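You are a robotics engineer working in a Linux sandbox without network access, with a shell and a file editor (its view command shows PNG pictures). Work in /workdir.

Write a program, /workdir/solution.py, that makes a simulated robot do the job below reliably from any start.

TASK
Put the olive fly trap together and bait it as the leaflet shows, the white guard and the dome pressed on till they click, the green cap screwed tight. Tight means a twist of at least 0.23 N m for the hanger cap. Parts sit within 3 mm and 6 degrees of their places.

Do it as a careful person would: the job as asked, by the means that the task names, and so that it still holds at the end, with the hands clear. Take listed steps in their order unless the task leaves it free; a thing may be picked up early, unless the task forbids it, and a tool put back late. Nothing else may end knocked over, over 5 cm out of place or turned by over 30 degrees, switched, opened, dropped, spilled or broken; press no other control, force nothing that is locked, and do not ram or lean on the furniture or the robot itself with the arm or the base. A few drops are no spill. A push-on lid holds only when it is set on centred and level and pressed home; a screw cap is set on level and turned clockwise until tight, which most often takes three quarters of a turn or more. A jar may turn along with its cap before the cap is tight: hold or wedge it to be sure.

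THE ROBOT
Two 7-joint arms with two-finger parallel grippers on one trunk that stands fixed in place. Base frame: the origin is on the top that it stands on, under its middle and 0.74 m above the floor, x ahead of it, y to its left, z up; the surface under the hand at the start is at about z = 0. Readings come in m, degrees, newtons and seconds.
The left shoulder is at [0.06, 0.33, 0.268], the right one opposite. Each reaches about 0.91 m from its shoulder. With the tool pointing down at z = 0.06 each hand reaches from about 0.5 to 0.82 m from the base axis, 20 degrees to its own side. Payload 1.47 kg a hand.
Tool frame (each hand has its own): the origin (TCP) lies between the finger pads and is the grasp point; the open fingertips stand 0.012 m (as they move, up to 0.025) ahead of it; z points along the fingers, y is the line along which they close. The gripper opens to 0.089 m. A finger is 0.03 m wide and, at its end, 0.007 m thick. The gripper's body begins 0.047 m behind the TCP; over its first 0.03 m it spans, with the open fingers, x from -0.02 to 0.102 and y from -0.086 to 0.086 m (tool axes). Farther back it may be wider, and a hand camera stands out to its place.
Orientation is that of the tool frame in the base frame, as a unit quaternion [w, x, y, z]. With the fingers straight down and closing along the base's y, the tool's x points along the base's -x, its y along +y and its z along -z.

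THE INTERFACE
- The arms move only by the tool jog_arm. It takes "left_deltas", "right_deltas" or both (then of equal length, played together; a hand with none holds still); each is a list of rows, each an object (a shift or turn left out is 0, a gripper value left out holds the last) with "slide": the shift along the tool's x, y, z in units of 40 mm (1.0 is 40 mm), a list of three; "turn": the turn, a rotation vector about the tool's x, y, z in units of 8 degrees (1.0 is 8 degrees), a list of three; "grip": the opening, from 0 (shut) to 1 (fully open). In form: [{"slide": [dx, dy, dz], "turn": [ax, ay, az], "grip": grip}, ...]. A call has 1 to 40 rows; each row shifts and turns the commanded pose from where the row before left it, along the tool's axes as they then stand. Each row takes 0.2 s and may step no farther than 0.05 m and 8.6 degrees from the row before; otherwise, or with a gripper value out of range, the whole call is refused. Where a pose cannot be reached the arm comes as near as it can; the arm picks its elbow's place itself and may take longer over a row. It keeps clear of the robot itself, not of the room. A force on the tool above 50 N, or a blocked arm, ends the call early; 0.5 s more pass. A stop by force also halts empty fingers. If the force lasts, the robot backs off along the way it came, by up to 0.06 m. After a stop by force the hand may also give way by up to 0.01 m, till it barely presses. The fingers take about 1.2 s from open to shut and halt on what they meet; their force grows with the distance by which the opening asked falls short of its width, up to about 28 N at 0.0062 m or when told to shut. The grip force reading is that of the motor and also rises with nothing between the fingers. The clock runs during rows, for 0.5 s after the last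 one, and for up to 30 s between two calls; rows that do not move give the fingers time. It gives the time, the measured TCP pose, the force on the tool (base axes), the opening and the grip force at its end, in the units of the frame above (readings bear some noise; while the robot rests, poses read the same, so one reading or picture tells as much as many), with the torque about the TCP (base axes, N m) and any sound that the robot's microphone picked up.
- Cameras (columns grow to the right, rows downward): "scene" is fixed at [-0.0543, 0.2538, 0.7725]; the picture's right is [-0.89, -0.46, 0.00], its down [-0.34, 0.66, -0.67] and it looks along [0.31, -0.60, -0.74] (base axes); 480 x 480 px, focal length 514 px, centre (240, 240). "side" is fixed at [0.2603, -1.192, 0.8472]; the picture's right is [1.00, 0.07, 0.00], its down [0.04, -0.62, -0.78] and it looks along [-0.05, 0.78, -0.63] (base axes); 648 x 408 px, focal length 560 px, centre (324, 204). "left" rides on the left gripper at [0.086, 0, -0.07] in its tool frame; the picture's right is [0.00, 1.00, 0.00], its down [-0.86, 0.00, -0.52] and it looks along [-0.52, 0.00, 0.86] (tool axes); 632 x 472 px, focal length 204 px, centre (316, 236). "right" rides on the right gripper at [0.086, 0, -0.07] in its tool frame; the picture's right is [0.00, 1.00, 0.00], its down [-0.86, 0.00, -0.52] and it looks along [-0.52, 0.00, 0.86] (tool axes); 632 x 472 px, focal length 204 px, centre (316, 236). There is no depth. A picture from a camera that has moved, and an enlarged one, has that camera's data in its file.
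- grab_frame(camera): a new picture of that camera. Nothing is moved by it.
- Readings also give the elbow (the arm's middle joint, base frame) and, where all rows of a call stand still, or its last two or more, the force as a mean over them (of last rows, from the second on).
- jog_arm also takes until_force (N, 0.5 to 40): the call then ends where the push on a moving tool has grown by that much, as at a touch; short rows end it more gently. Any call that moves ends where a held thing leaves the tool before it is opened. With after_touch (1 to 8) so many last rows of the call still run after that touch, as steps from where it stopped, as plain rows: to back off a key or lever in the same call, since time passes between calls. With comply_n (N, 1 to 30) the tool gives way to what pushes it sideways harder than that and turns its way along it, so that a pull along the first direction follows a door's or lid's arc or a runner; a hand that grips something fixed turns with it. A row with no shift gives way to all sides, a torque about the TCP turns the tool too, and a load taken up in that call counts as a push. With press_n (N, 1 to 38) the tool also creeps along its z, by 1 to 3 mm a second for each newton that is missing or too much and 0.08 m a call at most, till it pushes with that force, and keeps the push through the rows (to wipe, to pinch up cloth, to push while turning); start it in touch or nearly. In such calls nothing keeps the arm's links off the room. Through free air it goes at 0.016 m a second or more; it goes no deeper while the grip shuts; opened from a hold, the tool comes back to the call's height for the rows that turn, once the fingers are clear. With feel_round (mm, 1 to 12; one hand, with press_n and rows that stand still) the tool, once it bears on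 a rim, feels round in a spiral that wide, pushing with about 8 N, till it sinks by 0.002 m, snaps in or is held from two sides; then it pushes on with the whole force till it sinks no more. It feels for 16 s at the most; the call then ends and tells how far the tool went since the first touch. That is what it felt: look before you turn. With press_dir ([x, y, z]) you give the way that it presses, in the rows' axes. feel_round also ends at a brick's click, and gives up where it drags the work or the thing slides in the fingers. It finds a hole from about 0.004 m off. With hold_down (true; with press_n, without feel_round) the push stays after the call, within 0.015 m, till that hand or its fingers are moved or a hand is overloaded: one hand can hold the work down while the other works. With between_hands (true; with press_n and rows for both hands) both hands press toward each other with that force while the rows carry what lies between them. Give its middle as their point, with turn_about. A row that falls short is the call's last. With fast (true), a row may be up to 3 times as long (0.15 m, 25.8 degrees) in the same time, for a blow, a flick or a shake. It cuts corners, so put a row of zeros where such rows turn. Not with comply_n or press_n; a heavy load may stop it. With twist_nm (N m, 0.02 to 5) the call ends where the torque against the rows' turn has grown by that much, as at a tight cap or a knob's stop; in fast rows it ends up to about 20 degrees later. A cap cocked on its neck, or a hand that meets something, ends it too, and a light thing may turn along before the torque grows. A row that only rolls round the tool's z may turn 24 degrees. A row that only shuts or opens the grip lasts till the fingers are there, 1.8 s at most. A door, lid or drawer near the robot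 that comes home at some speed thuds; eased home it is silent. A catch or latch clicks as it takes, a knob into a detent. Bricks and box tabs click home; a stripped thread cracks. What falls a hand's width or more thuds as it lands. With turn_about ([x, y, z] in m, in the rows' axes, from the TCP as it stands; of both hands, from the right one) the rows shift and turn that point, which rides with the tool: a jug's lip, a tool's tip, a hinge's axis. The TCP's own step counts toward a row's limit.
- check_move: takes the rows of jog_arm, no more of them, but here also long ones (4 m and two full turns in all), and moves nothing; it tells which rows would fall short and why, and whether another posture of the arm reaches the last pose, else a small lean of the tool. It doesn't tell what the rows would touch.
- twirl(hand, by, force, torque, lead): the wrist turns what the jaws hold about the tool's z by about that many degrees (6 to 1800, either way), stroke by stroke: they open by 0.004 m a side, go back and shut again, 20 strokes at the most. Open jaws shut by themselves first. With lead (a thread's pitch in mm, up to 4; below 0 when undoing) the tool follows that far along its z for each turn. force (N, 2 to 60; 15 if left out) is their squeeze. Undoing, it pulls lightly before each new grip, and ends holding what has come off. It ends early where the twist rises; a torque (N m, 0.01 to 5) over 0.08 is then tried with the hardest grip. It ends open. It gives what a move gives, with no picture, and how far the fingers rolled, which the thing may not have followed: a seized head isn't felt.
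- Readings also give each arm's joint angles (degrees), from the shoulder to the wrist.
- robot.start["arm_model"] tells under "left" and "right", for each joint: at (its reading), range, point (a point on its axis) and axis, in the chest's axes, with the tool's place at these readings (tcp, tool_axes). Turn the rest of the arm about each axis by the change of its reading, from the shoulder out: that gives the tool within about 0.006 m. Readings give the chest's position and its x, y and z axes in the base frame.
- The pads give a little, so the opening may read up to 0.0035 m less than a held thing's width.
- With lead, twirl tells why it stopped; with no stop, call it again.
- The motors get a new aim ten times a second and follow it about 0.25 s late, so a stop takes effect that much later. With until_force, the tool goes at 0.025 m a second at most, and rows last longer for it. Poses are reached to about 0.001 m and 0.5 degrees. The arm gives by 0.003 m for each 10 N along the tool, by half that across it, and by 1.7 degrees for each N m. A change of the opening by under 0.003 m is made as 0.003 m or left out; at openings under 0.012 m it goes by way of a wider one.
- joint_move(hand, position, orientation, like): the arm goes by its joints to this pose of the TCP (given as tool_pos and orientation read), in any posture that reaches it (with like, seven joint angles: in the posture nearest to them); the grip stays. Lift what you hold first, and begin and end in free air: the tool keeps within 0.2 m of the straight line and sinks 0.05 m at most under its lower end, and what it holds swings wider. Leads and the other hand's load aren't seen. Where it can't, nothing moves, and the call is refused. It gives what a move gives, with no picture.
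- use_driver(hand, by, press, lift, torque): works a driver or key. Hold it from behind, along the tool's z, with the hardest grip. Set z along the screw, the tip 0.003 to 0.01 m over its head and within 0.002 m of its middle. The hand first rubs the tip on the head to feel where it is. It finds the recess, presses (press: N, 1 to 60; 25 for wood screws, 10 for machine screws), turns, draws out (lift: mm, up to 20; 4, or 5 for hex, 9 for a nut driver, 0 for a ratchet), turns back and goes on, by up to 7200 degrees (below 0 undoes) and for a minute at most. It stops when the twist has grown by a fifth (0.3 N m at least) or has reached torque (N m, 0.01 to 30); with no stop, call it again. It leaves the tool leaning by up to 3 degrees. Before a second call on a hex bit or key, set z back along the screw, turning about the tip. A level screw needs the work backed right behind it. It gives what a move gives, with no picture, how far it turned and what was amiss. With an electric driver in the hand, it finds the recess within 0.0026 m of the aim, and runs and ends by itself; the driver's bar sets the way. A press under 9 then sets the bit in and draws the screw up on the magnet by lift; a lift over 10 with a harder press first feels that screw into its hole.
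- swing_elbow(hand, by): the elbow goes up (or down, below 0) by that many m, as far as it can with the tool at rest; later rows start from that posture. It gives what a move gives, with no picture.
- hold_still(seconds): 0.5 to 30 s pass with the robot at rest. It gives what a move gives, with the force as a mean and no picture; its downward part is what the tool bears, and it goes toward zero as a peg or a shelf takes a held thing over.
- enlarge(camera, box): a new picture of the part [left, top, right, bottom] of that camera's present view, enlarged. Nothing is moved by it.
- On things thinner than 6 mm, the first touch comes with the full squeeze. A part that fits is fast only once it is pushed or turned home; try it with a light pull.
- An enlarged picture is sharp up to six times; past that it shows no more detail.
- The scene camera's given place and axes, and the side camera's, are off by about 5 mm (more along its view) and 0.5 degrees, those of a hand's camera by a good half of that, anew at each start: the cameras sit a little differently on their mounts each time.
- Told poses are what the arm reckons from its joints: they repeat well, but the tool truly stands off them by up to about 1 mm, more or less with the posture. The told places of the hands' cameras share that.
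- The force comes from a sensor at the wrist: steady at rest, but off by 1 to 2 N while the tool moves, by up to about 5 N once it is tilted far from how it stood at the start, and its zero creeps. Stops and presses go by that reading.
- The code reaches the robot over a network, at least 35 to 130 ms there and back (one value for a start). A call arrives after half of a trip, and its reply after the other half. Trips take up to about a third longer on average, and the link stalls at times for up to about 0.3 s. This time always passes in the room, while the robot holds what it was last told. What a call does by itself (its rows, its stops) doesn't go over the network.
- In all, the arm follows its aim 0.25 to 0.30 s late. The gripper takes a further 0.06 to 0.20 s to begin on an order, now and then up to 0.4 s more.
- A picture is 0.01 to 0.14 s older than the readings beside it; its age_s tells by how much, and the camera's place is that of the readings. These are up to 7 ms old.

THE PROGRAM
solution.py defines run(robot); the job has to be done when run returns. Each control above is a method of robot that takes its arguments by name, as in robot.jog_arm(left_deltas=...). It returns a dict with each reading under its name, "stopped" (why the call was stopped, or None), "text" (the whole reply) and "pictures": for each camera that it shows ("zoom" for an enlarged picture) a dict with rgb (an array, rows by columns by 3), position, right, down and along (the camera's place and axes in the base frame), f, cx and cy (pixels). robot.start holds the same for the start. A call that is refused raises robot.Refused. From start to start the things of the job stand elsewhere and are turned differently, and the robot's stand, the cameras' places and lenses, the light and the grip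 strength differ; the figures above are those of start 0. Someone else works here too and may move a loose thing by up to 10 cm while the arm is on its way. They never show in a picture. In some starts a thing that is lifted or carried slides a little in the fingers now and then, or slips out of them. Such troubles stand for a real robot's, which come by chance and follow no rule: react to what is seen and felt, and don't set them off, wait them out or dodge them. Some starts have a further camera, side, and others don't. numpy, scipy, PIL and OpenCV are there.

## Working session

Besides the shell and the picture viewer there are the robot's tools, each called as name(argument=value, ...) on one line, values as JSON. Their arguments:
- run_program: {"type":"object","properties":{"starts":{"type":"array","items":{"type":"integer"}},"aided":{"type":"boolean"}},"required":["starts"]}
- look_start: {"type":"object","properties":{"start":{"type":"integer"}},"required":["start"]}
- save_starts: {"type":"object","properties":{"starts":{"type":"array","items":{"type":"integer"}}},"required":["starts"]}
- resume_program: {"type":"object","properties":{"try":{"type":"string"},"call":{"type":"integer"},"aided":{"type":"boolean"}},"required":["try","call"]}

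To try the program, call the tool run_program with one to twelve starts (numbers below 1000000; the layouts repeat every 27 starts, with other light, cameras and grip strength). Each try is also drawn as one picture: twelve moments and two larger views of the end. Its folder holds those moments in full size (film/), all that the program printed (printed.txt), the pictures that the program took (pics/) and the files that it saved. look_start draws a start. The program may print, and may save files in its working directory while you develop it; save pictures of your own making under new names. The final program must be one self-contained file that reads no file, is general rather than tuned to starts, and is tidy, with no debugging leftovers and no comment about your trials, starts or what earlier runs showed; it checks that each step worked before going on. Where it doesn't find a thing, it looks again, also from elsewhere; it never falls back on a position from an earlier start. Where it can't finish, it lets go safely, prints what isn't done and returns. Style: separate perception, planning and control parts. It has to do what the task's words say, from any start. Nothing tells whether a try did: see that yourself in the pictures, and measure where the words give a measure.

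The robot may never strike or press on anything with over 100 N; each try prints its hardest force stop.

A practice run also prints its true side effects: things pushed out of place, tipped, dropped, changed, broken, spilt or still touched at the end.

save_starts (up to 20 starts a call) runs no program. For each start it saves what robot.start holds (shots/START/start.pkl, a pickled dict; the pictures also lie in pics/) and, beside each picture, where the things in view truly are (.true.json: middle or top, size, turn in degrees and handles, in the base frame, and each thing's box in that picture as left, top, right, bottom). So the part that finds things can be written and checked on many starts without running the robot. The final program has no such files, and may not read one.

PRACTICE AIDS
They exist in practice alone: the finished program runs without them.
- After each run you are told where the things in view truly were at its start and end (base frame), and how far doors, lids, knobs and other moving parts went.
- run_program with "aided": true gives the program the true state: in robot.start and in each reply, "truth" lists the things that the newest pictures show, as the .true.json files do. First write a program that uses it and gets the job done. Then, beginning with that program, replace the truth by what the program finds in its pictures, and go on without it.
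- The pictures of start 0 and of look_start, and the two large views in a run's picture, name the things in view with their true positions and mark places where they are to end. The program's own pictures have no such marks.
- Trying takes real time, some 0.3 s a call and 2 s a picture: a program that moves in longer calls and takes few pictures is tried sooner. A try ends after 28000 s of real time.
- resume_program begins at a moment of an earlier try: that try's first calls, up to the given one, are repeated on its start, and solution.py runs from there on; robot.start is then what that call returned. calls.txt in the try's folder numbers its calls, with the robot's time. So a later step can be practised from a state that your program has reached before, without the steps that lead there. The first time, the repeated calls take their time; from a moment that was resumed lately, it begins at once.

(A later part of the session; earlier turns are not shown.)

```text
   693.9 r leap<reach<rest              p[156.1, -593.2, 350.3] y-250 l  0 w61.9 F[-0.7, -0.1, 0.8] Tz0.01 q3 -2 q7 1  
The trap is put together and baited.
real 869 cpu 88 pictures 106

start 12: the program ran to its end; ended at 544 s after 462 calls; force stops 0; side effects: none; picture: runs/023_start12/film.png
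truly, at the start (base frame, m): fly trap base middle [0.272, 0.183, 0.021], turned -87.0 degrees; bait tablet middle [0.222, 0.355, 0.01], turned -116.0 degrees; bait tablet middle [0.415, 0.128, 0.01], turned -156.0 degrees; lure cage middle [0.38, 0.277, 0.024], turned 7.0 degrees; scent lure middle [0.367, 0.35, 0.026], turned 84.0 degrees; bee guard middle [0.162, 0.192, 0.007], turned 117.0 degrees; trap dome middle [0.174, -0.043, 0.054], turned 140.0 degrees; hanger cap middle [0.18, -0.205, 0.025], turned 178.0 degrees; fly trap leaflet middle [0.548, 0.104, 0.133], turned -88.0 degrees; left harvest box middle [0.59, 0.54, 0.038], turned -92.0 degrees
truly, at the end (base frame, m): fly trap base middle [0.28, 0.208, 0.021], turned -29.0 degrees; bait tablet middle [0.315, 0.189, 0.014], turned 95.0 degrees; bait tablet middle [0.244, 0.226, 0.014], turned -62.0 degrees; lure cage middle [0.279, 0.208, 0.128], turned -65.0 degrees; scent lure middle [0.279, 0.207, 0.134], turned 111.0 degrees; bee guard middle [0.28, 0.208, 0.04], turned -50.0 degrees; trap dome middle [0.28, 0.208, 0.084], turned -132.0 degrees; hanger cap middle [0.28, 0.208, 0.159], turned -28.0 degrees
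    p[277.9, 204.2, 160.8] y-215 l  0 w61.2 F[0.5, -0.7, 0.7] Tz0.00 q3 -15 q7 98  
   510.2 r regrip_cap<screw_tight       p[278.4, 204.8, 166.6] y-215 l  0 w61.2 F[0.6, -0.5, 0.4] Tz0.00 q3 -15 q7 98  
   512.6 r roll<regrip_cap<screw_tight  p[277.2, 204.7, 166.9] y -17 l  0 w61.2 F[0.6, -0.6, 0.6] Tz0.00 q3 16 q7 -90  
   514.4 r feel_down<regrip_cap<screw_tight p[278.4, 204.2, 144.1] y -17 l -0 w61.2 F[0.6, -0.5, 0.3] Tz0.00 q3 16 q7 -90  
   516.4 r shut<regrip_cap<screw_tight  p[278.3, 204.2, 144.4] y -17 l -0 w50.0 F[0.7, -0.6, 0.5] Tz0.00 q3 16 q7 -90  
   518.6 r bear<screw_tight             p[279.8, 208.5, 143.8] y -17 l -0 w50.0 F[-2.0, -8.0, 29.2] Tz0.00 q3 16 q7 -90  
   520.2 r bear<screw_tight             p[280.5, 210.3, 144.0] y -21 l  0 w50.0 F[-0.4, -4.4, 30.6] Tz0.27 q3 15 q7 -86  
   521.8 r bear<screw_tight             p[281.5, 210.9, 143.7] y -26 l  0 w50.0 F[1.3, -2.0, 29.5] Tz0.30 q3 14 q7 -81  
   523.4 r bear<screw_tight             p[281.7, 211.0, 143.7] y -31 l  0 w50.0 F[1.2, -2.0, 29.4] Tz0.34 q3 14 q7 -76  
   525.1 r bear<screw_tight             p[282.2, 210.8, 143.4] y -37 l -0 w50.0 F[0.8, -2.4, 31.2] Tz0.25 q3 13 q7 -71  
   526.7 r bear<screw_tight             p[282.1, 210.6, 143.4] y -41 l -0 w50.0 F[1.6, -2.1, 29.1] Tz0.35 q3 12 q7 -67  
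   528.3 r bear<screw_tight             p[282.4, 210.9, 143.4] y -46 l -0 w50.0 F[2.7, 0.6, 28.2] Tz0.33 q3 11 q7 -62  
   529.9 r bear<screw_tight             p[282.4, 210.5, 143.4] y -51 l -0 w50.0 F[3.0, -1.7, 30.1] Tz0.41 q3 10 q7 -57  
   531.5 r bear<screw_tight             p[282.3, 210.7, 143.4] y -56 l -0 w50.0 F[2.4, 0.0, 29.4] Tz0.31 q3 10 q7 -52  
   533.1 r bear<screw_tight             p[282.1, 211.0, 143.3] y -61 l -0 w50.0 F[2.6, 1.2, 28.0] Tz0.33 q3 9 q7 -48  
   534.7 r bear<screw_tight             p[282.3, 210.5, 143.3] y -66 l -0 w50.0 F[1.6, -3.8, 30.8] Tz0.34 q3 8 q7 -43  
The cap took a twist of 0.34 N m.
   536.8 r open<let_go                  p[282.5, 210.3, 143.9] y -66 l -0 w62.0 F[0.7, -0.7, 1.5] Tz0.00 q3 8 q7 -43  
   539.2 r check                        p[280.0, 204.8, 223.5] y -67 l  0 w62.0 F[0.6, -0.8, 0.4] Tz0.00 q3 10 q7 -43  
   sits hanger cap 0.0 0.0
   540.4 r lift_to<leap<reach           p[279.9, 204.9, 249.6] y -67 l  0 w62.0 F[0.7, -0.6, 0.4] Tz0.00 q3 10 q7 -43  
   543.7 r leap<reach<rest              p[155.1, -592.8, 349.8] y-250 l  0 w62.0 F[0.8, -0.5, 0.6] Tz0.00 q3 -2 q7 1  
The trap is put together and baited.
real 710 cpu 15 pictures 92

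start 13: the program ran to its end; ended at 400 s after 330 calls; force stops 0; side effects: none; picture: runs/023_start13/film.png
truly, at the start (base frame, m): fly trap base middle [0.234, -0.216, 0.021], turned -147.0 degrees; bait tablet middle [0.197, -0.049, 0.01], turned -108.0 degrees; bait tablet middle [0.323, -0.338, 0.01], turned 170.0 degrees; lure cage middle [0.376, -0.135, 0.024], turned 165.0 degrees; scent lure middle [0.29, -0.099, 0.026], turned -32.0 degrees; bee guard middle [0.279, 0.036, 0.007], turned 17.0 degrees; trap dome middle [0.164, -0.469, 0.054], turned -177.0 degrees; hanger cap middle [0.293, -0.415, 0.025], turned -85.0 degrees; fly trap leaflet middle [0.59, -0.217, 0.133], turned -96.0 degrees; right harvest box middle [0.59, -0.64, 0.038], turned -88.0 degrees; left harvest box middle [0.59, 0.24, 0.038], turned -92.0 degrees
truly, at the end (base frame, m): fly trap base middle [0.422, -0.513, 0.021], turned 159.0 degrees; bait tablet middle [0.384, -0.498, 0.014], turned -128.0 degrees; bait tablet middle [0.459, -0.527, 0.014], turned -136.0 degrees; lure cage middle [0.422, -0.513, 0.128], turned 69.0 degrees; scent lure middle [0.421, -0.513, 0.134], turned -149.0 degrees; bee guard middle [0.422, -0.513, 0.04], turned -104.0 degrees; trap dome middle [0.422, -0.513, 0.084], turned -149.0 degrees; hanger cap middle [0.422, -0.513, 0.158], turned 97.0 degrees; filter head middle [0.32, 0.803, 0.015], turned 0.0 degrees
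[418.7, -510.4, 163.7] y  55 l  0 w61.1 F[0.2, 0.4, 0.3] Tz-0.01 q3 -0 q7 98  
   370.1 r roll<regrip_cap<screw_tight  p[418.8, -510.2, 163.5] y-107 l -0 w61.1 F[0.2, 0.6, 0.1] Tz-0.01 q3 -16 q7 -98  
   370.9 r feel_down<regrip_cap<screw_tight p[419.2, -511.3, 163.8] y-107 l -0 w61.1 F[0.1, 0.8, 0.1] Tz-0.02 q3 -16 q7 -98  
   372.8 r shut<regrip_cap<screw_tight  p[419.2, -511.5, 163.9] y-107 l  0 w50.6 F[-0.2, 0.6, 0.4] Tz-0.01 q3 -16 q7 -98  
   375.9 r roll<screw_tight             p[421.8, -511.8, 162.8] y-216 l -1 w50.6 F[-0.4, 1.1, 0.7] Tz0.00 q3 -8 q7 11 stopped in row 9 (right hand): the torque grew by the amount asked; the commanded pose is  
   377.1 r open<let_go<regrip_cap       p[421.8, -511.8, 162.7] y-216 l -1 w61.1 F[0.2, 0.7, 0.2] Tz-0.01 q3 -8 q7 11  
   378.1 r regrip_cap<screw_tight       p[421.9, -512.1, 169.1] y-216 l -0 w61.1 F[0.2, 0.5, 0.0] Tz-0.01 q3 -8 q7 11  
   379.9 r roll<regrip_cap<screw_tight  p[421.8, -511.9, 168.3] y-105 l  0 w61.1 F[0.3, 0.5, 0.1] Tz-0.01 q3 -16 q7 -99  
   381.7 r feel_down<regrip_cap<screw_tight p[421.8, -512.3, 144.7] y-105 l  0 w61.1 F[-0.1, 0.5, 0.4] Tz-0.01 q3 -17 q7 -99  
   383.7 r shut<regrip_cap<screw_tight  p[421.9, -512.3, 145.3] y-105 l -0 w49.9 F[-0.2, 0.4, 0.4] Tz-0.01 q3 -17 q7 -100  
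   385.9 r bear<screw_tight             p[424.4, -513.5, 145.2] y-105 l -0 w49.9 F[-8.2, 4.6, 28.2] Tz0.04 q3 -17 q7 -100  
   387.5 r bear<screw_tight             p[425.9, -513.7, 144.8] y-110 l  0 w49.9 F[-7.5, 4.2, 30.5] Tz0.29 q3 -16 q7 -95  
   389.1 r bear<screw_tight             p[427.9, -514.6, 144.4] y-114 l -0 w49.9 F[-3.9, 2.8, 29.9] Tz0.27 q3 -16 q7 -91  
   390.7 r bear<screw_tight             p[428.8, -514.8, 143.9] y-119 l  0 w49.9 F[-2.9, 1.0, 30.8] Tz0.40 q3 -16 q7 -86  
   392.3 r bear<screw_tight             p[429.0, -514.8, 143.8] y-124 l  0 w49.9 F[-2.1, 0.2, 29.0] Tz0.48 q3 -16 q7 -81  
The cap took a twist of 0.40 N m.
   394.0 r open<let_go                  p[429.1, -514.7, 144.0] y-124 l  0 w61.4 F[0.2, 0.5, 0.5] Tz-0.02 q3 -16 q7 -81  
   396.4 r check                        p[423.3, -512.9, 228.7] y-125 l  0 w61.4 F[0.1, 0.6, 0.1] Tz-0.02 q3 -15 q7 -78  
   sits hanger cap 0.0 0.0
   397.6 r lift_to<leap<reach           p[424.1, -513.5, 249.1] y-125 l  0 w62.1 F[0.2, 0.6, 0.0] Tz-0.02 q3 -15 q7 -78  
   400.0 r leap<reach<rest              p[155.1, -593.3, 350.3] y-250 l -0 w61.4 F[0.1, 0.6, 0.0] Tz-0.02 q3 -2 q7 1  
The trap is put together and baited.
real 519 cpu 11 pictures 74

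start 29: the program ran to its end; ended at 532 s after 453 calls; force stops 0; side effects: none; picture: runs/023_start29/film.png
truly, at the start (base frame, m): fly trap base middle [0.213, -0.051, 0.021], turned 149.0 degrees; bait tablet middle [0.055, -0.231, 0.01], turned -179.0 degrees; bait tablet middle [0.442, 0.183, 0.01], turned -138.0 degrees; lure cage middle [0.292, 0.18, 0.024], turned -49.0 degrees; scent lure middle [0.385, -0.045, 0.026], turned 142.0 degrees; bee guard middle [0.344, 0.048, 0.007], turned 87.0 degrees; trap dome middle [0.277, -0.249, 0.054], turned -74.0 degrees; hanger cap middle [0.234, -0.416, 0.025], turned -145.0 degrees; fly trap leaflet middle [0.564, -0.119, 0.133], turned -90.0 degrees; left harvest box middle [0.59, 0.34, 0.038], turned -92.0 degrees
truly, at the end (base frame, m): fly trap base middle [0.226, -0.042, 0.021], turned 104.0 degrees; bait tablet middle [0.216, -0.004, 0.014], turned 120.0 degrees; bait tablet middle [0.237, -0.081, 0.014], turned 138.0 degrees; lure cage middle [0.226, -0.043, 0.128], turned -111.0 degrees; scent lure middle [0.227, -0.045, 0.134], turned 126.0 degrees; bee guard middle [0.226, -0.042, 0.04], turned 72.0 degrees; trap dome middle [0.226, -0.042, 0.084], turned -77.0 degrees; hanger cap middle [0.226, -0.042, 0.159], turned 138.0 degrees
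 open<let_go<regrip_cap       p[222.7, -45.7, 162.1] y-223 l -0 w61.2 F[-0.6, -0.5, 0.7] Tz0.01 q3 41 q7 84  
   499.5 r regrip_cap<screw_tight       p[222.2, -47.4, 165.1] y-223 l  0 w61.2 F[-0.1, -0.1, 0.2] Tz0.00 q3 40 q7 84  
   501.9 r roll<regrip_cap<screw_tight  p[222.1, -47.3, 164.7] y -39 l -0 w61.2 F[-0.2, -0.7, 0.1] Tz0.00 q3 8 q7 -84  
   502.8 r feel_down<regrip_cap<screw_tight p[222.6, -45.6, 163.6] y -39 l  0 w61.2 F[-0.1, -0.5, 0.3] Tz0.00 q3 8 q7 -84  
   504.8 r shut<regrip_cap<screw_tight  p[222.6, -45.5, 163.8] y -40 l -0 w50.3 F[-0.1, -0.3, 0.5] Tz0.00 q3 8 q7 -84  
   508.4 r roll<screw_tight             p[224.7, -43.3, 162.8] y-192 l -0 w50.3 F[-0.1, -0.9, 1.0] Tz0.00 q3 35 q7 57 stopped in row 11 (right hand): the torque grew by the amount asked; the commanded pose is 
   509.7 r open<let_go<regrip_cap       p[224.7, -43.3, 162.7] y-192 l -0 w60.9 F[-0.4, -0.2, 0.9] Tz0.00 q3 35 q7 57  
   510.5 r regrip_cap<screw_tight       p[224.9, -43.4, 169.2] y-192 l  0 w60.9 F[-0.3, -0.7, 0.4] Tz0.00 q3 34 q7 57  
   512.8 r roll<regrip_cap<screw_tight  p[224.8, -43.5, 169.1] y -35 l -0 w60.9 F[-0.3, -0.4, 0.2] Tz0.00 q3 7 q7 -88  
   514.8 r feel_down<regrip_cap<screw_tight p[225.1, -43.4, 144.3] y -35 l -0 w60.9 F[-0.3, -0.2, 0.5] Tz0.00 q3 8 q7 -87  
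   516.8 r shut<regrip_cap<screw_tight  p[225.2, -43.4, 144.6] y -35 l -0 w50.0 F[-0.3, -0.1, 0.7] Tz0.00 q3 8 q7 -87  
   519.0 r bear<screw_tight             p[227.0, -40.3, 144.5] y -36 l  0 w50.0 F[-4.4, -7.3, 30.1] Tz-0.02 q3 8 q7 -87  
   520.6 r bear<screw_tight             p[227.1, -38.8, 143.8] y -40 l  0 w49.6 F[-3.8, -6.0, 31.1] Tz0.21 q3 9 q7 -83  
   522.3 r bear<screw_tight             p[228.1, -37.9, 143.6] y -45 l  0 w49.6 F[-2.4, -2.3, 30.9] Tz0.34 q3 10 q7 -78  
   523.9 r bear<screw_tight             p[228.8, -37.8, 143.6] y -50 l  0 w49.6 F[1.0, -1.7, 28.5] Tz0.39 q3 10 q7 -74  
The cap took a twist of 0.36 N m.
   525.6 r open<let_go                  p[228.7, -37.9, 143.8] y -50 l  0 w62.1 F[0.4, -0.4, 1.3] Tz0.00 q3 10 q7 -74  
   528.0 r check                        p[225.2, -43.1, 229.9] y -50 l  0 w62.1 F[-0.1, -0.9, 0.4] Tz0.00 q3 9 q7 -74  
   sits hanger cap 0.0 0.0
   529.2 r lift_to<leap<reach           p[225.5, -42.8, 249.3] y -50 l  0 w62.1 F[-0.2, -0.9, 0.1] Tz0.00 q3 9 q7 -74  
   532.3 r leap<reach<rest              p[155.3, -593.3, 350.1] y-250 l  0 w62.1 F[-0.1, -0.6, 0.4] Tz0.00 q3 -2 q7 1  
The trap is put together and baited.
real 659 cpu 21 pictures 98
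```

```bash
cd /workdir; ls; wc -l src/*.py dev/*.py; cat src/a_geometry.py
```

```text
dev
ev.sh
mk_truth.sh
mont.py
pics
rect.py
runs
shots
show.sh
solution.py
src
start0
t1.py
t2.py
t3.py
t4.py
tru.py
v
   201 src/a_geometry.py
   168 src/b_things.py
   384 src/d_planning.py
   140 src/e_control.py
   447 src/f_job.py
    47 dev/base0.py
    26 dev/base1.py
    22 dev/e1.py
    71 dev/e10.py
    81 dev/e11.py
    16 dev/e2.py
    32 dev/e3.py
    22 dev/e4.py
    14 dev/e5.py
    45 dev/e6.py
    47 dev/e7.py
    14 dev/e8.py
    58 dev/e9.py
    32 dev/trace.py
    76 dev/truth_eyes.py
    36 dev/x1.py
    25 dev/x2.py
  2004 total
"""Puts the olive fly trap together: tablets, bee guard, dome, lure cage, scent lure, hanger cap.

Parts of this file: geometry (what the things and the robot look like), perception (where
things are), planning (how to get there), control (moving and feeling), and the job itself.
Lengths are in metres and angles in degrees unless a name says otherwise.
"""
from collections import namedtuple

import cv2
import numpy as np
from scipy import ndimage
from scipy.spatial.transform import Rotation

# ======================================================================================
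# Geometry
# ======================================================================================

HANDS = ("left", "right")
UP = np.array([0.0, 0.0, 1.0])
FULL_OPENING = 0.089
HAND_CAMERA = np.array([0.086, 0.0, -0.07])


class Setback(Exception):
    """Something did not go as planned; the step can be tried again."""


class Trouble(Exception):
    """A step cannot be done."""


def unit(v):
    v = np.asarray(v, float)
    return v / np.maximum(np.linalg.norm(v, axis=-1, keepdims=True), 1e-12)


def turn(axis, degrees):
    return Rotation.from_rotvec(unit(axis) * np.radians(degrees)).as_matrix()


def angle_between(a, b):
    return float(np.degrees(np.arccos(np.clip(unit(a) @ unit(b), -1.0, 1.0))))


def wrap(degrees, period=360.0):
    return (degrees + period / 2) % period - period / 2


def heading(v):
    return float(np.degrees(np.arctan2(v[1], v[0])))


def level_direction(degrees):
    return np.array([np.cos(np.radians(degrees)), np.sin(np.radians(degrees)), 0.0])


def pose(position, axes):
    frame = np.eye(4)
    frame[:3, :3], frame[:3, 3] = axes, position
    return frame


def carry(frame, points):
    return np.asarray(points) @ frame[:3, :3].T + frame[:3, 3]


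def shifted(frame, shift):
    return pose(frame[:3, 3] + shift, frame[:3, :3])


def tool_axes(yaw, lean=0.0):
    """Fingers down, the camera on the side opposite to `yaw`; a positive lean lowers the camera."""
    return turn(UP, yaw) @ np.diag([-1.0, 1.0, -1.0]) @ turn([0, 1, 0], -lean)


def attitude(tool):
    """The yaw and lean of a tool pose, as `tool_axes` takes them."""
    yaw = heading(tool[:3, 1]) - 90
    return yaw, float(np.degrees(np.arctan2(tool[:3, 2] @ level_direction(yaw), -tool[2, 2])))


def apart(a, b):
    """The level distance between two poses."""
    return float(np.linalg.norm(a[:2, 3] - b[:2, 3]))


def axes_along(axis, across=None):
    """Right-handed axes whose z is `axis`, with x as near to `across` as it can be."""
    z = unit(axis)
    across = np.eye(3)[np.argmin(np.abs(z))] if across is None else across
    x = unit(across - (across @ z) * z)
    return np.column_stack([x, np.cross(z, x), z])


def fingertip_reach(opening):
    """How far the fingertips stand ahead of the TCP; they swing forward as they shut."""
    return float(np.sqrt(0.0547 ** 2 - (opening / 2 - 0.0095) ** 2) - 0.0297)


def gripper_spheres(opening):
    """The gripper as spheres (x, y, z, radius) in the tool frame."""
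    tip, half = fingertip_reach(opening), opening / 2
    spheres = []
    for side in (-1, 1):
        spheres += [(x, side * (half + 0.0033), tip - z, 0.0035)
                    for x in (-0.0125, -0.004, 0.004, 0.0125) for z in (0.0035, 0.012, 0.022, 0.035)]
        spheres += [(x, side * (half + 0.008), tip - z, 0.005) for x in (-0.004, 0.004) for z in (0.014, 0.024, 0.034)]
        spheres += [(0, side * (half + 0.010), tip - 0.048, 0.014), (0, side * (half + 0.025), tip - 0.062, 0.013),
                    (0, side * (0.044 + 0.72 * half), -0.050 - 0.45 * half, 0.012)]
        spheres += [(0.005, side * 0.026, -0.075, 0.030), (0.005, side * 0.020, -0.108, 0.036)]
    spheres += [(0.005, 0, -0.075, 0.028), (0, 0, -0.145, 0.045), (-0.043, 0, -0.093, 0.021), (-0.043, 0, -0.115, 0.021),
                (0.092, 0, -0.083, 0.021), (0.062, 0, -0.108, 0.014)]
    return np.array(spheres)


class Arm:
    """Kinematics of one arm, for many postures at once."""

    def __init__(self, model, chest):
        self.at = np.array(model["at"], float)
        self.low, self.high = np.array(model["range"], float).T
        self.points = carry(chest, model["point"])
        self.axes = unit(np.array(model["axis"]) @ chest[:3, :3].T)
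        x, _, z = np.array(model["tool_axes"]) @ chest[:3, :3].T
        y = unit(np.cross(z, x))
        self.tool = pose(carry(chest, model["tcp"]), np.column_stack([np.cross(y, unit(z)), y, unit(z)]))
        self.shoulder = self.points[0]
        self.sense = float(np.sign(self.axes[0, 2]))
        self._skew = np.array([np.cross(np.eye(3), axis) for axis in self.axes])
        self._links, self._centres, self.radii = self._link_spheres()

    def _link_spheres(self):
        p, a = self.points, self.sense * self.axes
        forearm = unit(a[4] * np.sign(a[4] @ (p[4] - p[3])))
        tool_z = self.tool[:3, 2]
        table = [(0, p[0] - 0.09 * UP, 0.050), (0, p[0] - 0.03 * UP - 0.02 * a[1], 0.058), (0, p[0] - 0.015 * a[1], 0.058),
                 (1, p[0] + 0.06 * a[1], 0.058), (1, 0.7 * p[0] + 0.3 * p[2] + 0.05 * a[1], 0.055),
                 (1, 0.45 * p[0] + 0.55 * p[2] + 0.01 * a[1], 0.052), (2, 0.2 * p[0] + 0.8 * p[2], 0.055),
                 (2, p[3] + 0.01 * a[3], 0.058), (3, p[3] - 0.06 * a[3], 0.055),
                 (3, p[4] - 0.27 * forearm - 0.04 * a[3], 0.060), (3, p[4] - 0.21 * forearm, 0.052),
                 (4, p[4] - 0.14 * forearm, 0.052), (4, p[4] - 0.07 * forearm, 0.065),
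                 (4, p[4] + 0.04 * a[5], 0.052), (4, p[4] - 0.04 * a[5], 0.052),
                 (5, p[6] - 0.095 * tool_z, 0.050), (5, p[6] - 0.04 * tool_z, 0.046)]
        links, centres, radii = zip(*table)
        return np.array(links), np.array(centres), np.array(radii)

    def _chain(self, postures):
        angles = np.radians(np.atleast_2d(postures) - self.at)[..., None, None]
        turns = np.eye(3) + np.sin(angles) * self._skew + (1 - np.cos(angles)) * (self._skew @ self._skew)
        chain = np.tile(np.eye(4), turns.shape[:2] + (1, 1))
        chain[..., :3, :3] = turns
        chain[..., :3, 3] = self.points - np.einsum("njab,jb->nja", turns, self.points)
        for joint in range(1, 7):
            chain[:, joint] = chain[:, joint - 1] @ chain[:, joint]
        return chain

    def tool_poses(self, postures):
        return self._chain(postures)[:, 6] @ self.tool

    def link_centres(self, postures):
        chain = self._chain(postures)[:, self._links]
        return np.einsum("nkab,kb->nka", chain[..., :3, :3], self._centres) + chain[..., :3, 3]

    def solve(self, goals, seeds, rounds=30):
        """Postures near the seeds that reach the goals, and whether each does. Joint 3 is kept still."""
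        q = np.array(np.broadcast_to(seeds, (len(goals), 7)), float)
        weights = np.array([1, 1, 0.02, 1, 1, 1, 1.0])
        for _ in range(rounds + 1):
            chain = self._chain(q)
            tool = chain[:, 6] @ self.tool
            shift = goals[:, :3, 3] - tool[:, :3, 3]
            twist = Rotation.from_matrix(goals[:, :3, :3] @ tool[:, :3, :3].transpose(0, 2, 1)).as_rotvec()
            error = np.concatenate([shift, 0.2 * twist], axis=1)
            reached = np.linalg.norm(error, axis=1) < 3e-4
            if reached.all():
                break
            axes = np.einsum("njab,jb->nja", chain[..., :3, :3], self.axes)
            points = np.einsum("njab,jb->nja", chain[..., :3, :3], self.points) + chain[..., :3, 3]
            slopes = np.concatenate([np.cross(axes, tool[:, None, :3, 3] - points), 0.2 * axes], axis=2) * weights[:, None]
            normal = slopes.transpose(0, 2, 1) @ slopes + 1e-4 * np.eye(6)
            step = np.degrees(weights * (slopes @ np.linalg.solve(normal, error[..., None]))[..., 0])
            q += step * np.minimum(1.0, 25.0 / np.maximum(np.abs(step).max(axis=1, keepdims=True), 1e-9))
        return q, reached

    def upright_postures(self, goals):
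        """Postures with the elbow on top that reach the goals, and whether each does."""
        wrists = goals[:, :3, 3] - 0.25 * goals[:, :3, 2] - self.shoulder
        seeds = np.tile([0.0, -30.0, 0.0, 125.0, 0.0, 85.0, 0.0], (len(goals), 1))
        seeds[:, 0] = self.sense * np.degrees(np.arctan2(wrists[:, 1], wrists[:, 0]))
        offset = self.tool_poses(seeds)[:, :3, :3].transpose(0, 2, 1) @ goals[:, :3, :3]
        roll = np.degrees(np.arctan2(offset[:, 1, 0] - offset[:, 0, 1], offset[:, 0, 0] + offset[:, 1, 1]))
        seeds[:, 6] = roll * np.sign(self.axes[6] @ self.tool[:3, 2])
        q, reached = self.solve(goals, seeds, rounds=40)
        q[:, [0, 4, 6]] = wrap(q[:, [0, 4, 6]])
        return q, reached

    def slack(self, postures):
        """The least distance of each joint from the ends of its range."""
        return np.minimum(postures - self.low, self.high - postures)
```

```bash
cd /workdir; cat src/b_things.py; cat dev/truth_eyes.py dev/trace.py; cat mk_truth.sh
```

```text
class Shape:
    """A round part. All sizes are given in mm; heights count from its lower end.

    section: its outline (radius, height), from the axis below round to the axis above.
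    hull: the same for keeping clear of it, where that differs.
    grip: the radius at which it is taken from above, and the height of the fingertips then.
    waist: the radius and height at which it is taken to be moved on the table.
    rights_from: how far it may lean and still fall on its feet when it is let go.
    """

    def __init__(self, name, colour, section, grip, waist, hull=None, lying_tilt=90.0, rights_from=3.0, reversible=False):
        self.name, self.colour, self.reversible = name, colour, reversible
        self.lying_tilt, self.rights_from = lying_tilt, rights_from
        self.section = np.array(section) / 1000
        self.hull = np.array(hull or section) / 1000
        self.grip_radius, self.grip_height = np.array(grip) / 1000
        self.waist_radius, self.waist_height = np.array(waist) / 1000
        self.radius, self.height = self.section.max(axis=0)
        self.top = self.hull[:, 1].max()
        self.middle = np.array([0.0, 0.0, self.height / 2])
        self.extent = float(np.linalg.norm(self.hull - self.middle[1:], axis=1).max())
        around = np.radians(np.arange(0, 360, 22.5 if self.radius > 0.03 else 45))
        self.skin = np.array([(r * np.cos(a), r * np.sin(a), z) for r, z in self.hull[1:-1] for a in around])

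    def distance(self, points, outline):
        """Signed distance of points, given in the part's own frame, from one of its outlines."""
        flat = np.stack([np.hypot(points[..., 0], points[..., 1]), points[..., 2]], axis=-1)[..., None, :]
        starts, spans = outline[:-1], np.diff(outline, axis=0)
        offsets = flat - starts
        share = np.clip((offsets * spans).sum(-1) / (spans ** 2).sum(-1), 0, 1)
        distance = np.linalg.norm(offsets - share[..., None] * spans, axis=-1).min(-1)
        level = (starts[:, 1] > flat[..., 1]) != (outline[1:, 1] > flat[..., 1])
        within = (offsets[..., 0] * spans[:, 1] - offsets[..., 1] * spans[:, 0]) * spans[:, 1] < 0
        return np.where((level & within).sum(-1) % 2 == 1, -distance, distance)

    def resting(self, place, axis, across=None):
        """The frame of the part on the table with its middle over `place`."""
        axis = unit(axis)
        lowest = (self.section[:, 1] * axis[2] - self.section[:, 0] * np.hypot(axis[0], axis[1])).min()
        origin = np.array([place[0], place[1], 0.0]) - self.height / 2 * axis
        return pose([origin[0], origin[1], -lowest], axes_along(axis, across))

    def stays_up(self, tilt):
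        """Whether the part ends on its feet when it is let go on the table at this tilt."""
        return bool(abs(tilt) <= self.rights_from)

    def settled(self, frame):
        """The frame in which the part comes to rest when it is let go on the table."""
        axis = frame[:3, 2]
        tilt = 0.0 if angle_between(axis, UP) < self.rights_from + 10 else self.lying_tilt
        axis = np.cos(np.radians(tilt)) * UP + np.sin(np.radians(tilt)) * level_direction(heading(axis))
        return self.resting(carry(frame, self.middle), axis, frame[:3, 0])


BASE = Shape("base", "yellow", [(0, 0), (59, 0), (63, 42), (60, 42), (56, 4), (24.5, 4), (16.5, 42), (0, 42)],
             grip=(17.5, 34), waist=(17.5, 38))
TABLET = Shape("tablet", "brown", [(0, 0), (10.5, 0), (10.5, 20), (0, 20)],
               grip=(10.5, 13), waist=(10.5, 13), rights_from=27, reversible=True)
GUARD = Shape("bee guard", "white", [(0, 0), (21, 0), (21, 14), (0, 14)], grip=(21, 3), waist=(21, 8), rights_from=60)
DOME = Shape("dome", "clear", [(0, 0), (68, 0), (68, 9), (63, 11), (56.5, 62), (47, 75), (19.3, 89), (19.3, 108), (0, 108)],
             grip=(19.3, 91), waist=(19.3, 100))
CAGE = Shape("lure cage", "green", [(0, 0), (13, 0), (13, 34), (18, 34), (18, 37), (13, 37), (13, 47), (0, 47)],
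             grip=(13, 38.5), waist=(18, 35.5), lying_tilt=81.6)
LURE = Shape("scent lure", "red", [(0, 0), (8, 0), (8, 52), (0, 52)], grip=(8, 34), waist=(8, 36), reversible=True)
CAP = Shape("hanger cap", "green", [(0, 0), (25, 0), (25, 43), (0, 43)], grip=(25, 12), waist=(25, 24), rights_from=18,
            hull=[(0, 0), (25, 0), (25, 43), (13, 43), (13, 58), (6, 65), (0, 65)])

RING_SEAT = 0.041


class Thing:
    """A part and where it is believed to be. `seat` is its frame on the base once it is mounted."""

    def __init__(self, shape):
        self.shape = shape
        self.frame = self.seat = self.last_place = None

    @property
    def middle(self):
        return carry(self.frame, self.shape.middle)

    @property
    def tilt(self):
        return angle_between(self.frame[:3, 2], UP)

    def distance(self, points, within=0.05, seen=False):
        """Distance of points from the thing: exact up to `within`, a lower bound beyond."""
        distance = np.linalg.norm(points - self.middle, axis=-1) - self.shape.extent
        near = distance < within
        local = (points[near] - self.frame[:3, 3]) @ self.frame[:3, :3]
        distance[near] = self.shape.distance(local, self.shape.section if seen else self.shape.hull)
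        return distance


class World:
    """The parts, and the leaflet and boxes that stand behind them."""

    ACROSS = np.arange(-0.9, 0.9, 0.01)
    LEAFLET_HEIGHT, LEAFLET_DEPTH, LEAFLET_LEAN, BOX_HEIGHT = 0.28, 0.22, np.radians(24), 0.08

    def __init__(self):
        self.base = Thing(BASE)
        self.tablets = [Thing(TABLET), Thing(TABLET)]
        self.guard, self.dome, self.cage, self.lure, self.cap = map(Thing, (GUARD, DOME, CAGE, LURE, CAP))
        self.things = [self.base, self.dome, self.cap, self.cage, self.lure, self.guard, *self.tablets]
        self.leaflet_front = np.full(len(self.ACROSS), np.inf)
        self.box_front = np.full(len(self.ACROSS), np.inf)

    def known(self, skip=()):
        return [thing for thing in self.things if thing.frame is not None and thing not in skip]

    def trap(self):
        """The base and all that is mounted on it."""
        return [self.base] + [thing for thing in self.things if thing.seat is not None]

    def trap_top(self):
        return max([BASE.top] + [thing.seat[2, 3] + thing.shape.top for thing in self.trap()[1:]])

    def place(self, thing, frame):
        """Notes where a thing is, or that this is not known. What is mounted on the base goes with it."""
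        thing.frame = frame
        for mounted in self.trap()[1:] if thing is self.base else ():
            mounted.frame = None if frame is None else frame @ mounted.seat

    def handle(self, thing):
        """The part by which a thing is lifted, and how high that part's lower end is on the thing."""
        for part in (self.dome, self.guard) if thing is self.base else ():
            if part.seat is not None:
                return part.shape, part.seat[2, 3]
        return thing.shape, 0.0

    @property
    def midline(self):
        """The y of the leaflet's middle, which is about that of the table."""
        stands = self.ACROSS[np.isfinite(self.leaflet_front)]
        return stands.mean() if len(stands) else 0.0

    def backdrop_gap(self, points, sideways=0.05):
        """Distance of points from the wall, the leaflet and the boxes, these taken as `sideways` wider than they are."""
        column = np.clip(np.round((points[..., 1] - self.ACROSS[0]) / 0.01).astype(int), 0, len(self.ACROSS) - 1)
        leaflet, boxes = (ndimage.minimum_filter1d(front, 1 + 2 * round(sideways / 0.01))[column] - points[..., 0]
                          for front in (self.leaflet_front, self.box_front))
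        z = points[..., 2]
        leaflet = leaflet * np.cos(self.LEAFLET_LEAN) + z * np.sin(self.LEAFLET_LEAN)
        wall = min(self.leaflet_front.min(), 0.52) + self.LEAFLET_DEPTH - points[..., 0]
        return np.min([np.maximum(leaflet, z - self.LEAFLET_HEIGHT), np.maximum(boxes, z - self.BOX_HEIGHT), wall], axis=0)

    def gap(self, points, skip=(), within=0.05):
        """Distance of points from all that stands on the table."""
        gap = self.backdrop_gap(points)
        for thing in self.known(skip):
            gap = np.minimum(gap, thing.distance(points, within))
        return gap


def mast_spheres():
    spheres = [(0, 0, z, 0.053) for z in (0.0, 0.03, 0.06)]
    spheres += [(x, y, 0.1, 0.02) for x in np.arange(-0.1, 0.07, 0.02) for y in (-0.02, 0.02)]
    spheres += [(-0.005 - 0.26 * (z - 0.11), 0, z, 0.025) for z in np.arange(0.12, 0.66, 0.03)]
    return np.array(spheres)


def column_spheres(arms):
    """The columns on which the arms stand."""
    return np.array([(*arm.shoulder[:2], z, radius) for arm in arms.values()
                     for z, radius in ((-0.01, 0.066), (0.04, 0.05), (0.08, 0.05), (0.12, 0.05), (0.16, 0.05))])


import pickle
LOG=[]
NAMES={'base':'fly trap base','tablet':'bait tablet','bee guard':'bee guard','dome':'trap dome','lure cage':'lure cage','scent lure':'scent lure','hanger cap':'hanger cap'}
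class Eyes:
    def __init__(s,robot,control,arms,world):
        s.robot,s.control,s.arms,s.world=robot,control,arms,world; s.truth=robot.start['truth']; s.last_view=None
    def _rec(s,tag,hand,rep,key,**kw):
        p=dict(rep['pictures'][key]); p['png']=cv2.imencode('.png',p.pop('rgb'))[1]
        LOG.append(dict(tag=tag,hand=hand,pic=p,truth=rep['truth'],tools={h:s.control.tool(h) for h in HANDS},openings={h:s.control.opening(h) for h in HANDS},joints={h:s.control.joints(h) for h in HANDS},
            frames=[None if t.frame is None else t.frame.copy() for t in s.world.things],seated=[t.seat is not None for t in s.world.things],**kw))
        s.truth=rep['truth']; return rep['truth']
    def wide(s,hand,tag='survey'):
        return s._rec(tag,hand,s.robot.grab_frame(camera=hand),hand)
    def close(s,hand,X,rad,tag,**kw):
        T=s.control.tool(hand); R=T[:3,:3]; c=carry(T,HAND_CAMERA)
        al=R@np.array([-0.5166,0,0.8562]); dn=R@np.array([-0.8562,0,-0.5166]); rt=R[:,1]
        d=np.array(X)-c; z=d@al; f=204
        u=316+f*(d@rt)/z; v=236+f*(d@dn)/z; hh=min(236,max(40,f*rad/z)); hw=hh*632/472
        u=np.clip(u,hw,632-hw); v=np.clip(v,hh,472-hh)
        return s._rec(tag,hand,s.robot.enlarge(camera=hand,box=[int(b) for b in (u-hw,v-hh,u+hw,v+hh)]),'zoom',**kw)
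    def _frame(s,t,shape):
        c=np.array(t['centre'],float)
        if shape is BASE: return pose([c[0],c[1],0],turn(UP,t['yaw']))
        if t['tilt']<30 or (t['tilt']>150 and shape.reversible): return pose([c[0],c[1],t['foot_top_z'][0]],np.eye(3))
        a=level_direction(t['yaw'])
        return shape.resting(c-a*(0.011 if shape is CAP else 0),a)
    def _update(s,truth,skip=None):
        moved=[]
        for th in s.world.things:
            if th.seat is not None or th is skip: continue
            c=[t for t in truth if t['name']==NAMES[th.shape.name]]
            if th.shape is TABLET:
                o=[t for t in s.world.tablets if t is not th and t.frame is not None]
                if o: c=[t for t in c if np.linalg.norm(np.array(t['centre'])-o[0].middle)>0.015]
                if th.frame is not None: c.sort(key=lambda t:np.linalg.norm(np.array(t['centre'])-th.middle))
                if skip is not None and skip.shape is TABLET: continue
            if not c: continue
            f=s._frame(c[0],th.shape)
            if th.frame is not None and 45<th.tilt<135 and 45<c[0]['tilt']<135: f=s._frame(dict(c[0],yaw=heading(th.frame[:3,2])),th.shape)
            if th.frame is None or apart(f,th.frame)>0.012: moved.append(th)
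            if th is s.world.base:
                if th.frame is not None and abs(wrap(heading(f[:3,0])-heading(th.frame[:3,0])))>90: f=f@pose([0,0,0],turn(UP,180))
                s.world.place(th,f)
            else: th.frame=f
        return moved
    def take_stock(s,views):
        for tr in views:
            s._update(tr)
            for t in tr:
                if 'leaflet' in t['name'] or 'box' in t['name']:
                    c=t['centre']; a=level_direction(t['yaw']); n=np.array([a[1],-a[0],0]); n*=np.sign(n[0]); m=np.array(c)-n*t['size'][1]/2
                    Y=s.world.ACROSS; on=np.abs(Y-m[1])<t['size'][0]/2
                    (s.world.leaflet_front if 'leaf' in t['name'] else s.world.box_front)[on]=(m[0]+(Y-m[1])*a[0]/a[1])[on]
    def glance(s,hand,thing=None): return s._update(s.wide(hand,'glance'))
    def watch(s,hand,thing): return thing in s._update(s.close(hand,thing.middle,thing.shape.extent+0.022,'watch',thing=s.world.things.index(thing)))
    def watch_trap(s,hand,load=None):
        top=max(t.frame[2,3]+t.shape.top for t in s.world.trap())
        return s.world.base in s._update(s.close(hand,s.world.base.frame[:3,3]+[0,0,top/2],0.095,'trap',load=load and (s.world.things.index(load.thing),load.hold)),load and load.thing)
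    def calibrate(s,hand,views): pass
    def lose(s,thing,place): s.world.place(thing,None); thing.last_place=place
    def _held(s,hand,load,tag):
        return s.close(hand,carry(s.control.tool(hand)@load.hold,load.thing.shape.middle),load.thing.shape.extent+0.015,tag,load=(s.world.things.index(load.thing),load.hold))
    def note_hold(s,hand,load): s._held(hand,load,'grip')
    def hold(s,hand,load):
        tr=s._held(hand,load,'held'); T=s.control.tool(hand); sh=load.thing.shape
        want=carry(T@load.hold,[0,0,sh.top/2])
        c=min([t for t in tr if t['name']==NAMES[sh.name]],key=lambda t:np.linalg.norm(t['centre']-want))
        d=T[:3,:3].T@(c['centre']-want); print('   in hand',sh.name,(d*1000).round(1),'tilt',c['tilt'],'expected',round(angle_between((T@load.hold)[:3,2],UP),1))
        return shifted(load.hold,d*[1,0,1]) if np.linalg.norm(d)>0.002 else load.hold
    def sits(s,hand,thing,seat):
        top=max(t.frame[2,3]+t.shape.top for t in s.world.trap()+[thing])
        tr=s.close(hand,s.world.base.frame[:3,3]+[0,0,top/2],0.095,'sits',thing=s.world.things.index(thing)); s._update(tr)
        off=np.linalg.norm(thing.frame[:3,3]-(s.world.base.frame@seat)[:3,3]); print('   sits',thing.shape.name,round(off*1000,1),thing.tilt)
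        return off<0.003 and thing.tilt<6


def _trace():
    import time
    note=Control._note
    def _note(self,hand,reading,aim=None,feeling=False):
        import inspect
        names=[f.function for f in inspect.stack(0)[1:8] if f.function not in('rise','take_posture','swing','_jog','follow','retry','<lambda>','mount','run','wrapper','<module>')]
        self.reading=reading
        T=self.tool(hand); y,l=attitude(T)
        print('  %6.1f %s %-28s p%s y%4.0f l%3.0f w%.1f F%s Tz%.2f q3 %.0f q7 %.0f %s %s'%(reading['time'],hand[0],'<'.join(names[:3]),(T[:3,3]*1000).round(1).tolist(),y,l,reading[hand+'_width']*1000,reading[hand+'_force'],reading[hand+'_ft_torque'][2],reading[hand+'_joint angles'][2],reading[hand+'_joint angles'][6],(reading.get('stopped') or '')[:90],{k:str(v)[:100] for k,v in reading.items() if k=='heard' or 'reach' in k} or ''))
        return note(self,hand,reading,aim,feeling)
    Control._note=_note
    cf=Control.can_follow
    def can_follow(self,hand,path):
        real=self.robot.check_move; got=[]
        class P:
            Refused=self.robot.Refused
            def check_move(s,**kw):
                r=real(**kw); got.append(r['text']); return r
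        robot=self.robot; self.robot=P()
        try: ok=cf(self,hand,path)
        finally: self.robot=robot
        if not ok: print('   CANNOT',hand,path[-1][:3,3].round(3),np.round(attitude(path[-1])),(got or ['refused'])[0][:230].replace('\n',' '))
        return ok
    Control.can_follow=can_follow
_trace()
def run(robot):
    import time; t=time.time()
    try: Job(robot).run()
    finally:
        pickle.dump(dict(log=LOG,start={k:v for k,v in robot.start.items() if k!='pictures'}),open('log.pkl','wb')); print('real',round(time.time()-t),'cpu',round(time.process_time()),'pictures',len(LOG))
cat src/a_geometry.py src/b_things.py src/d_planning.py src/e_control.py src/f_job.py dev/truth_eyes.py dev/trace.py > solution.py
```

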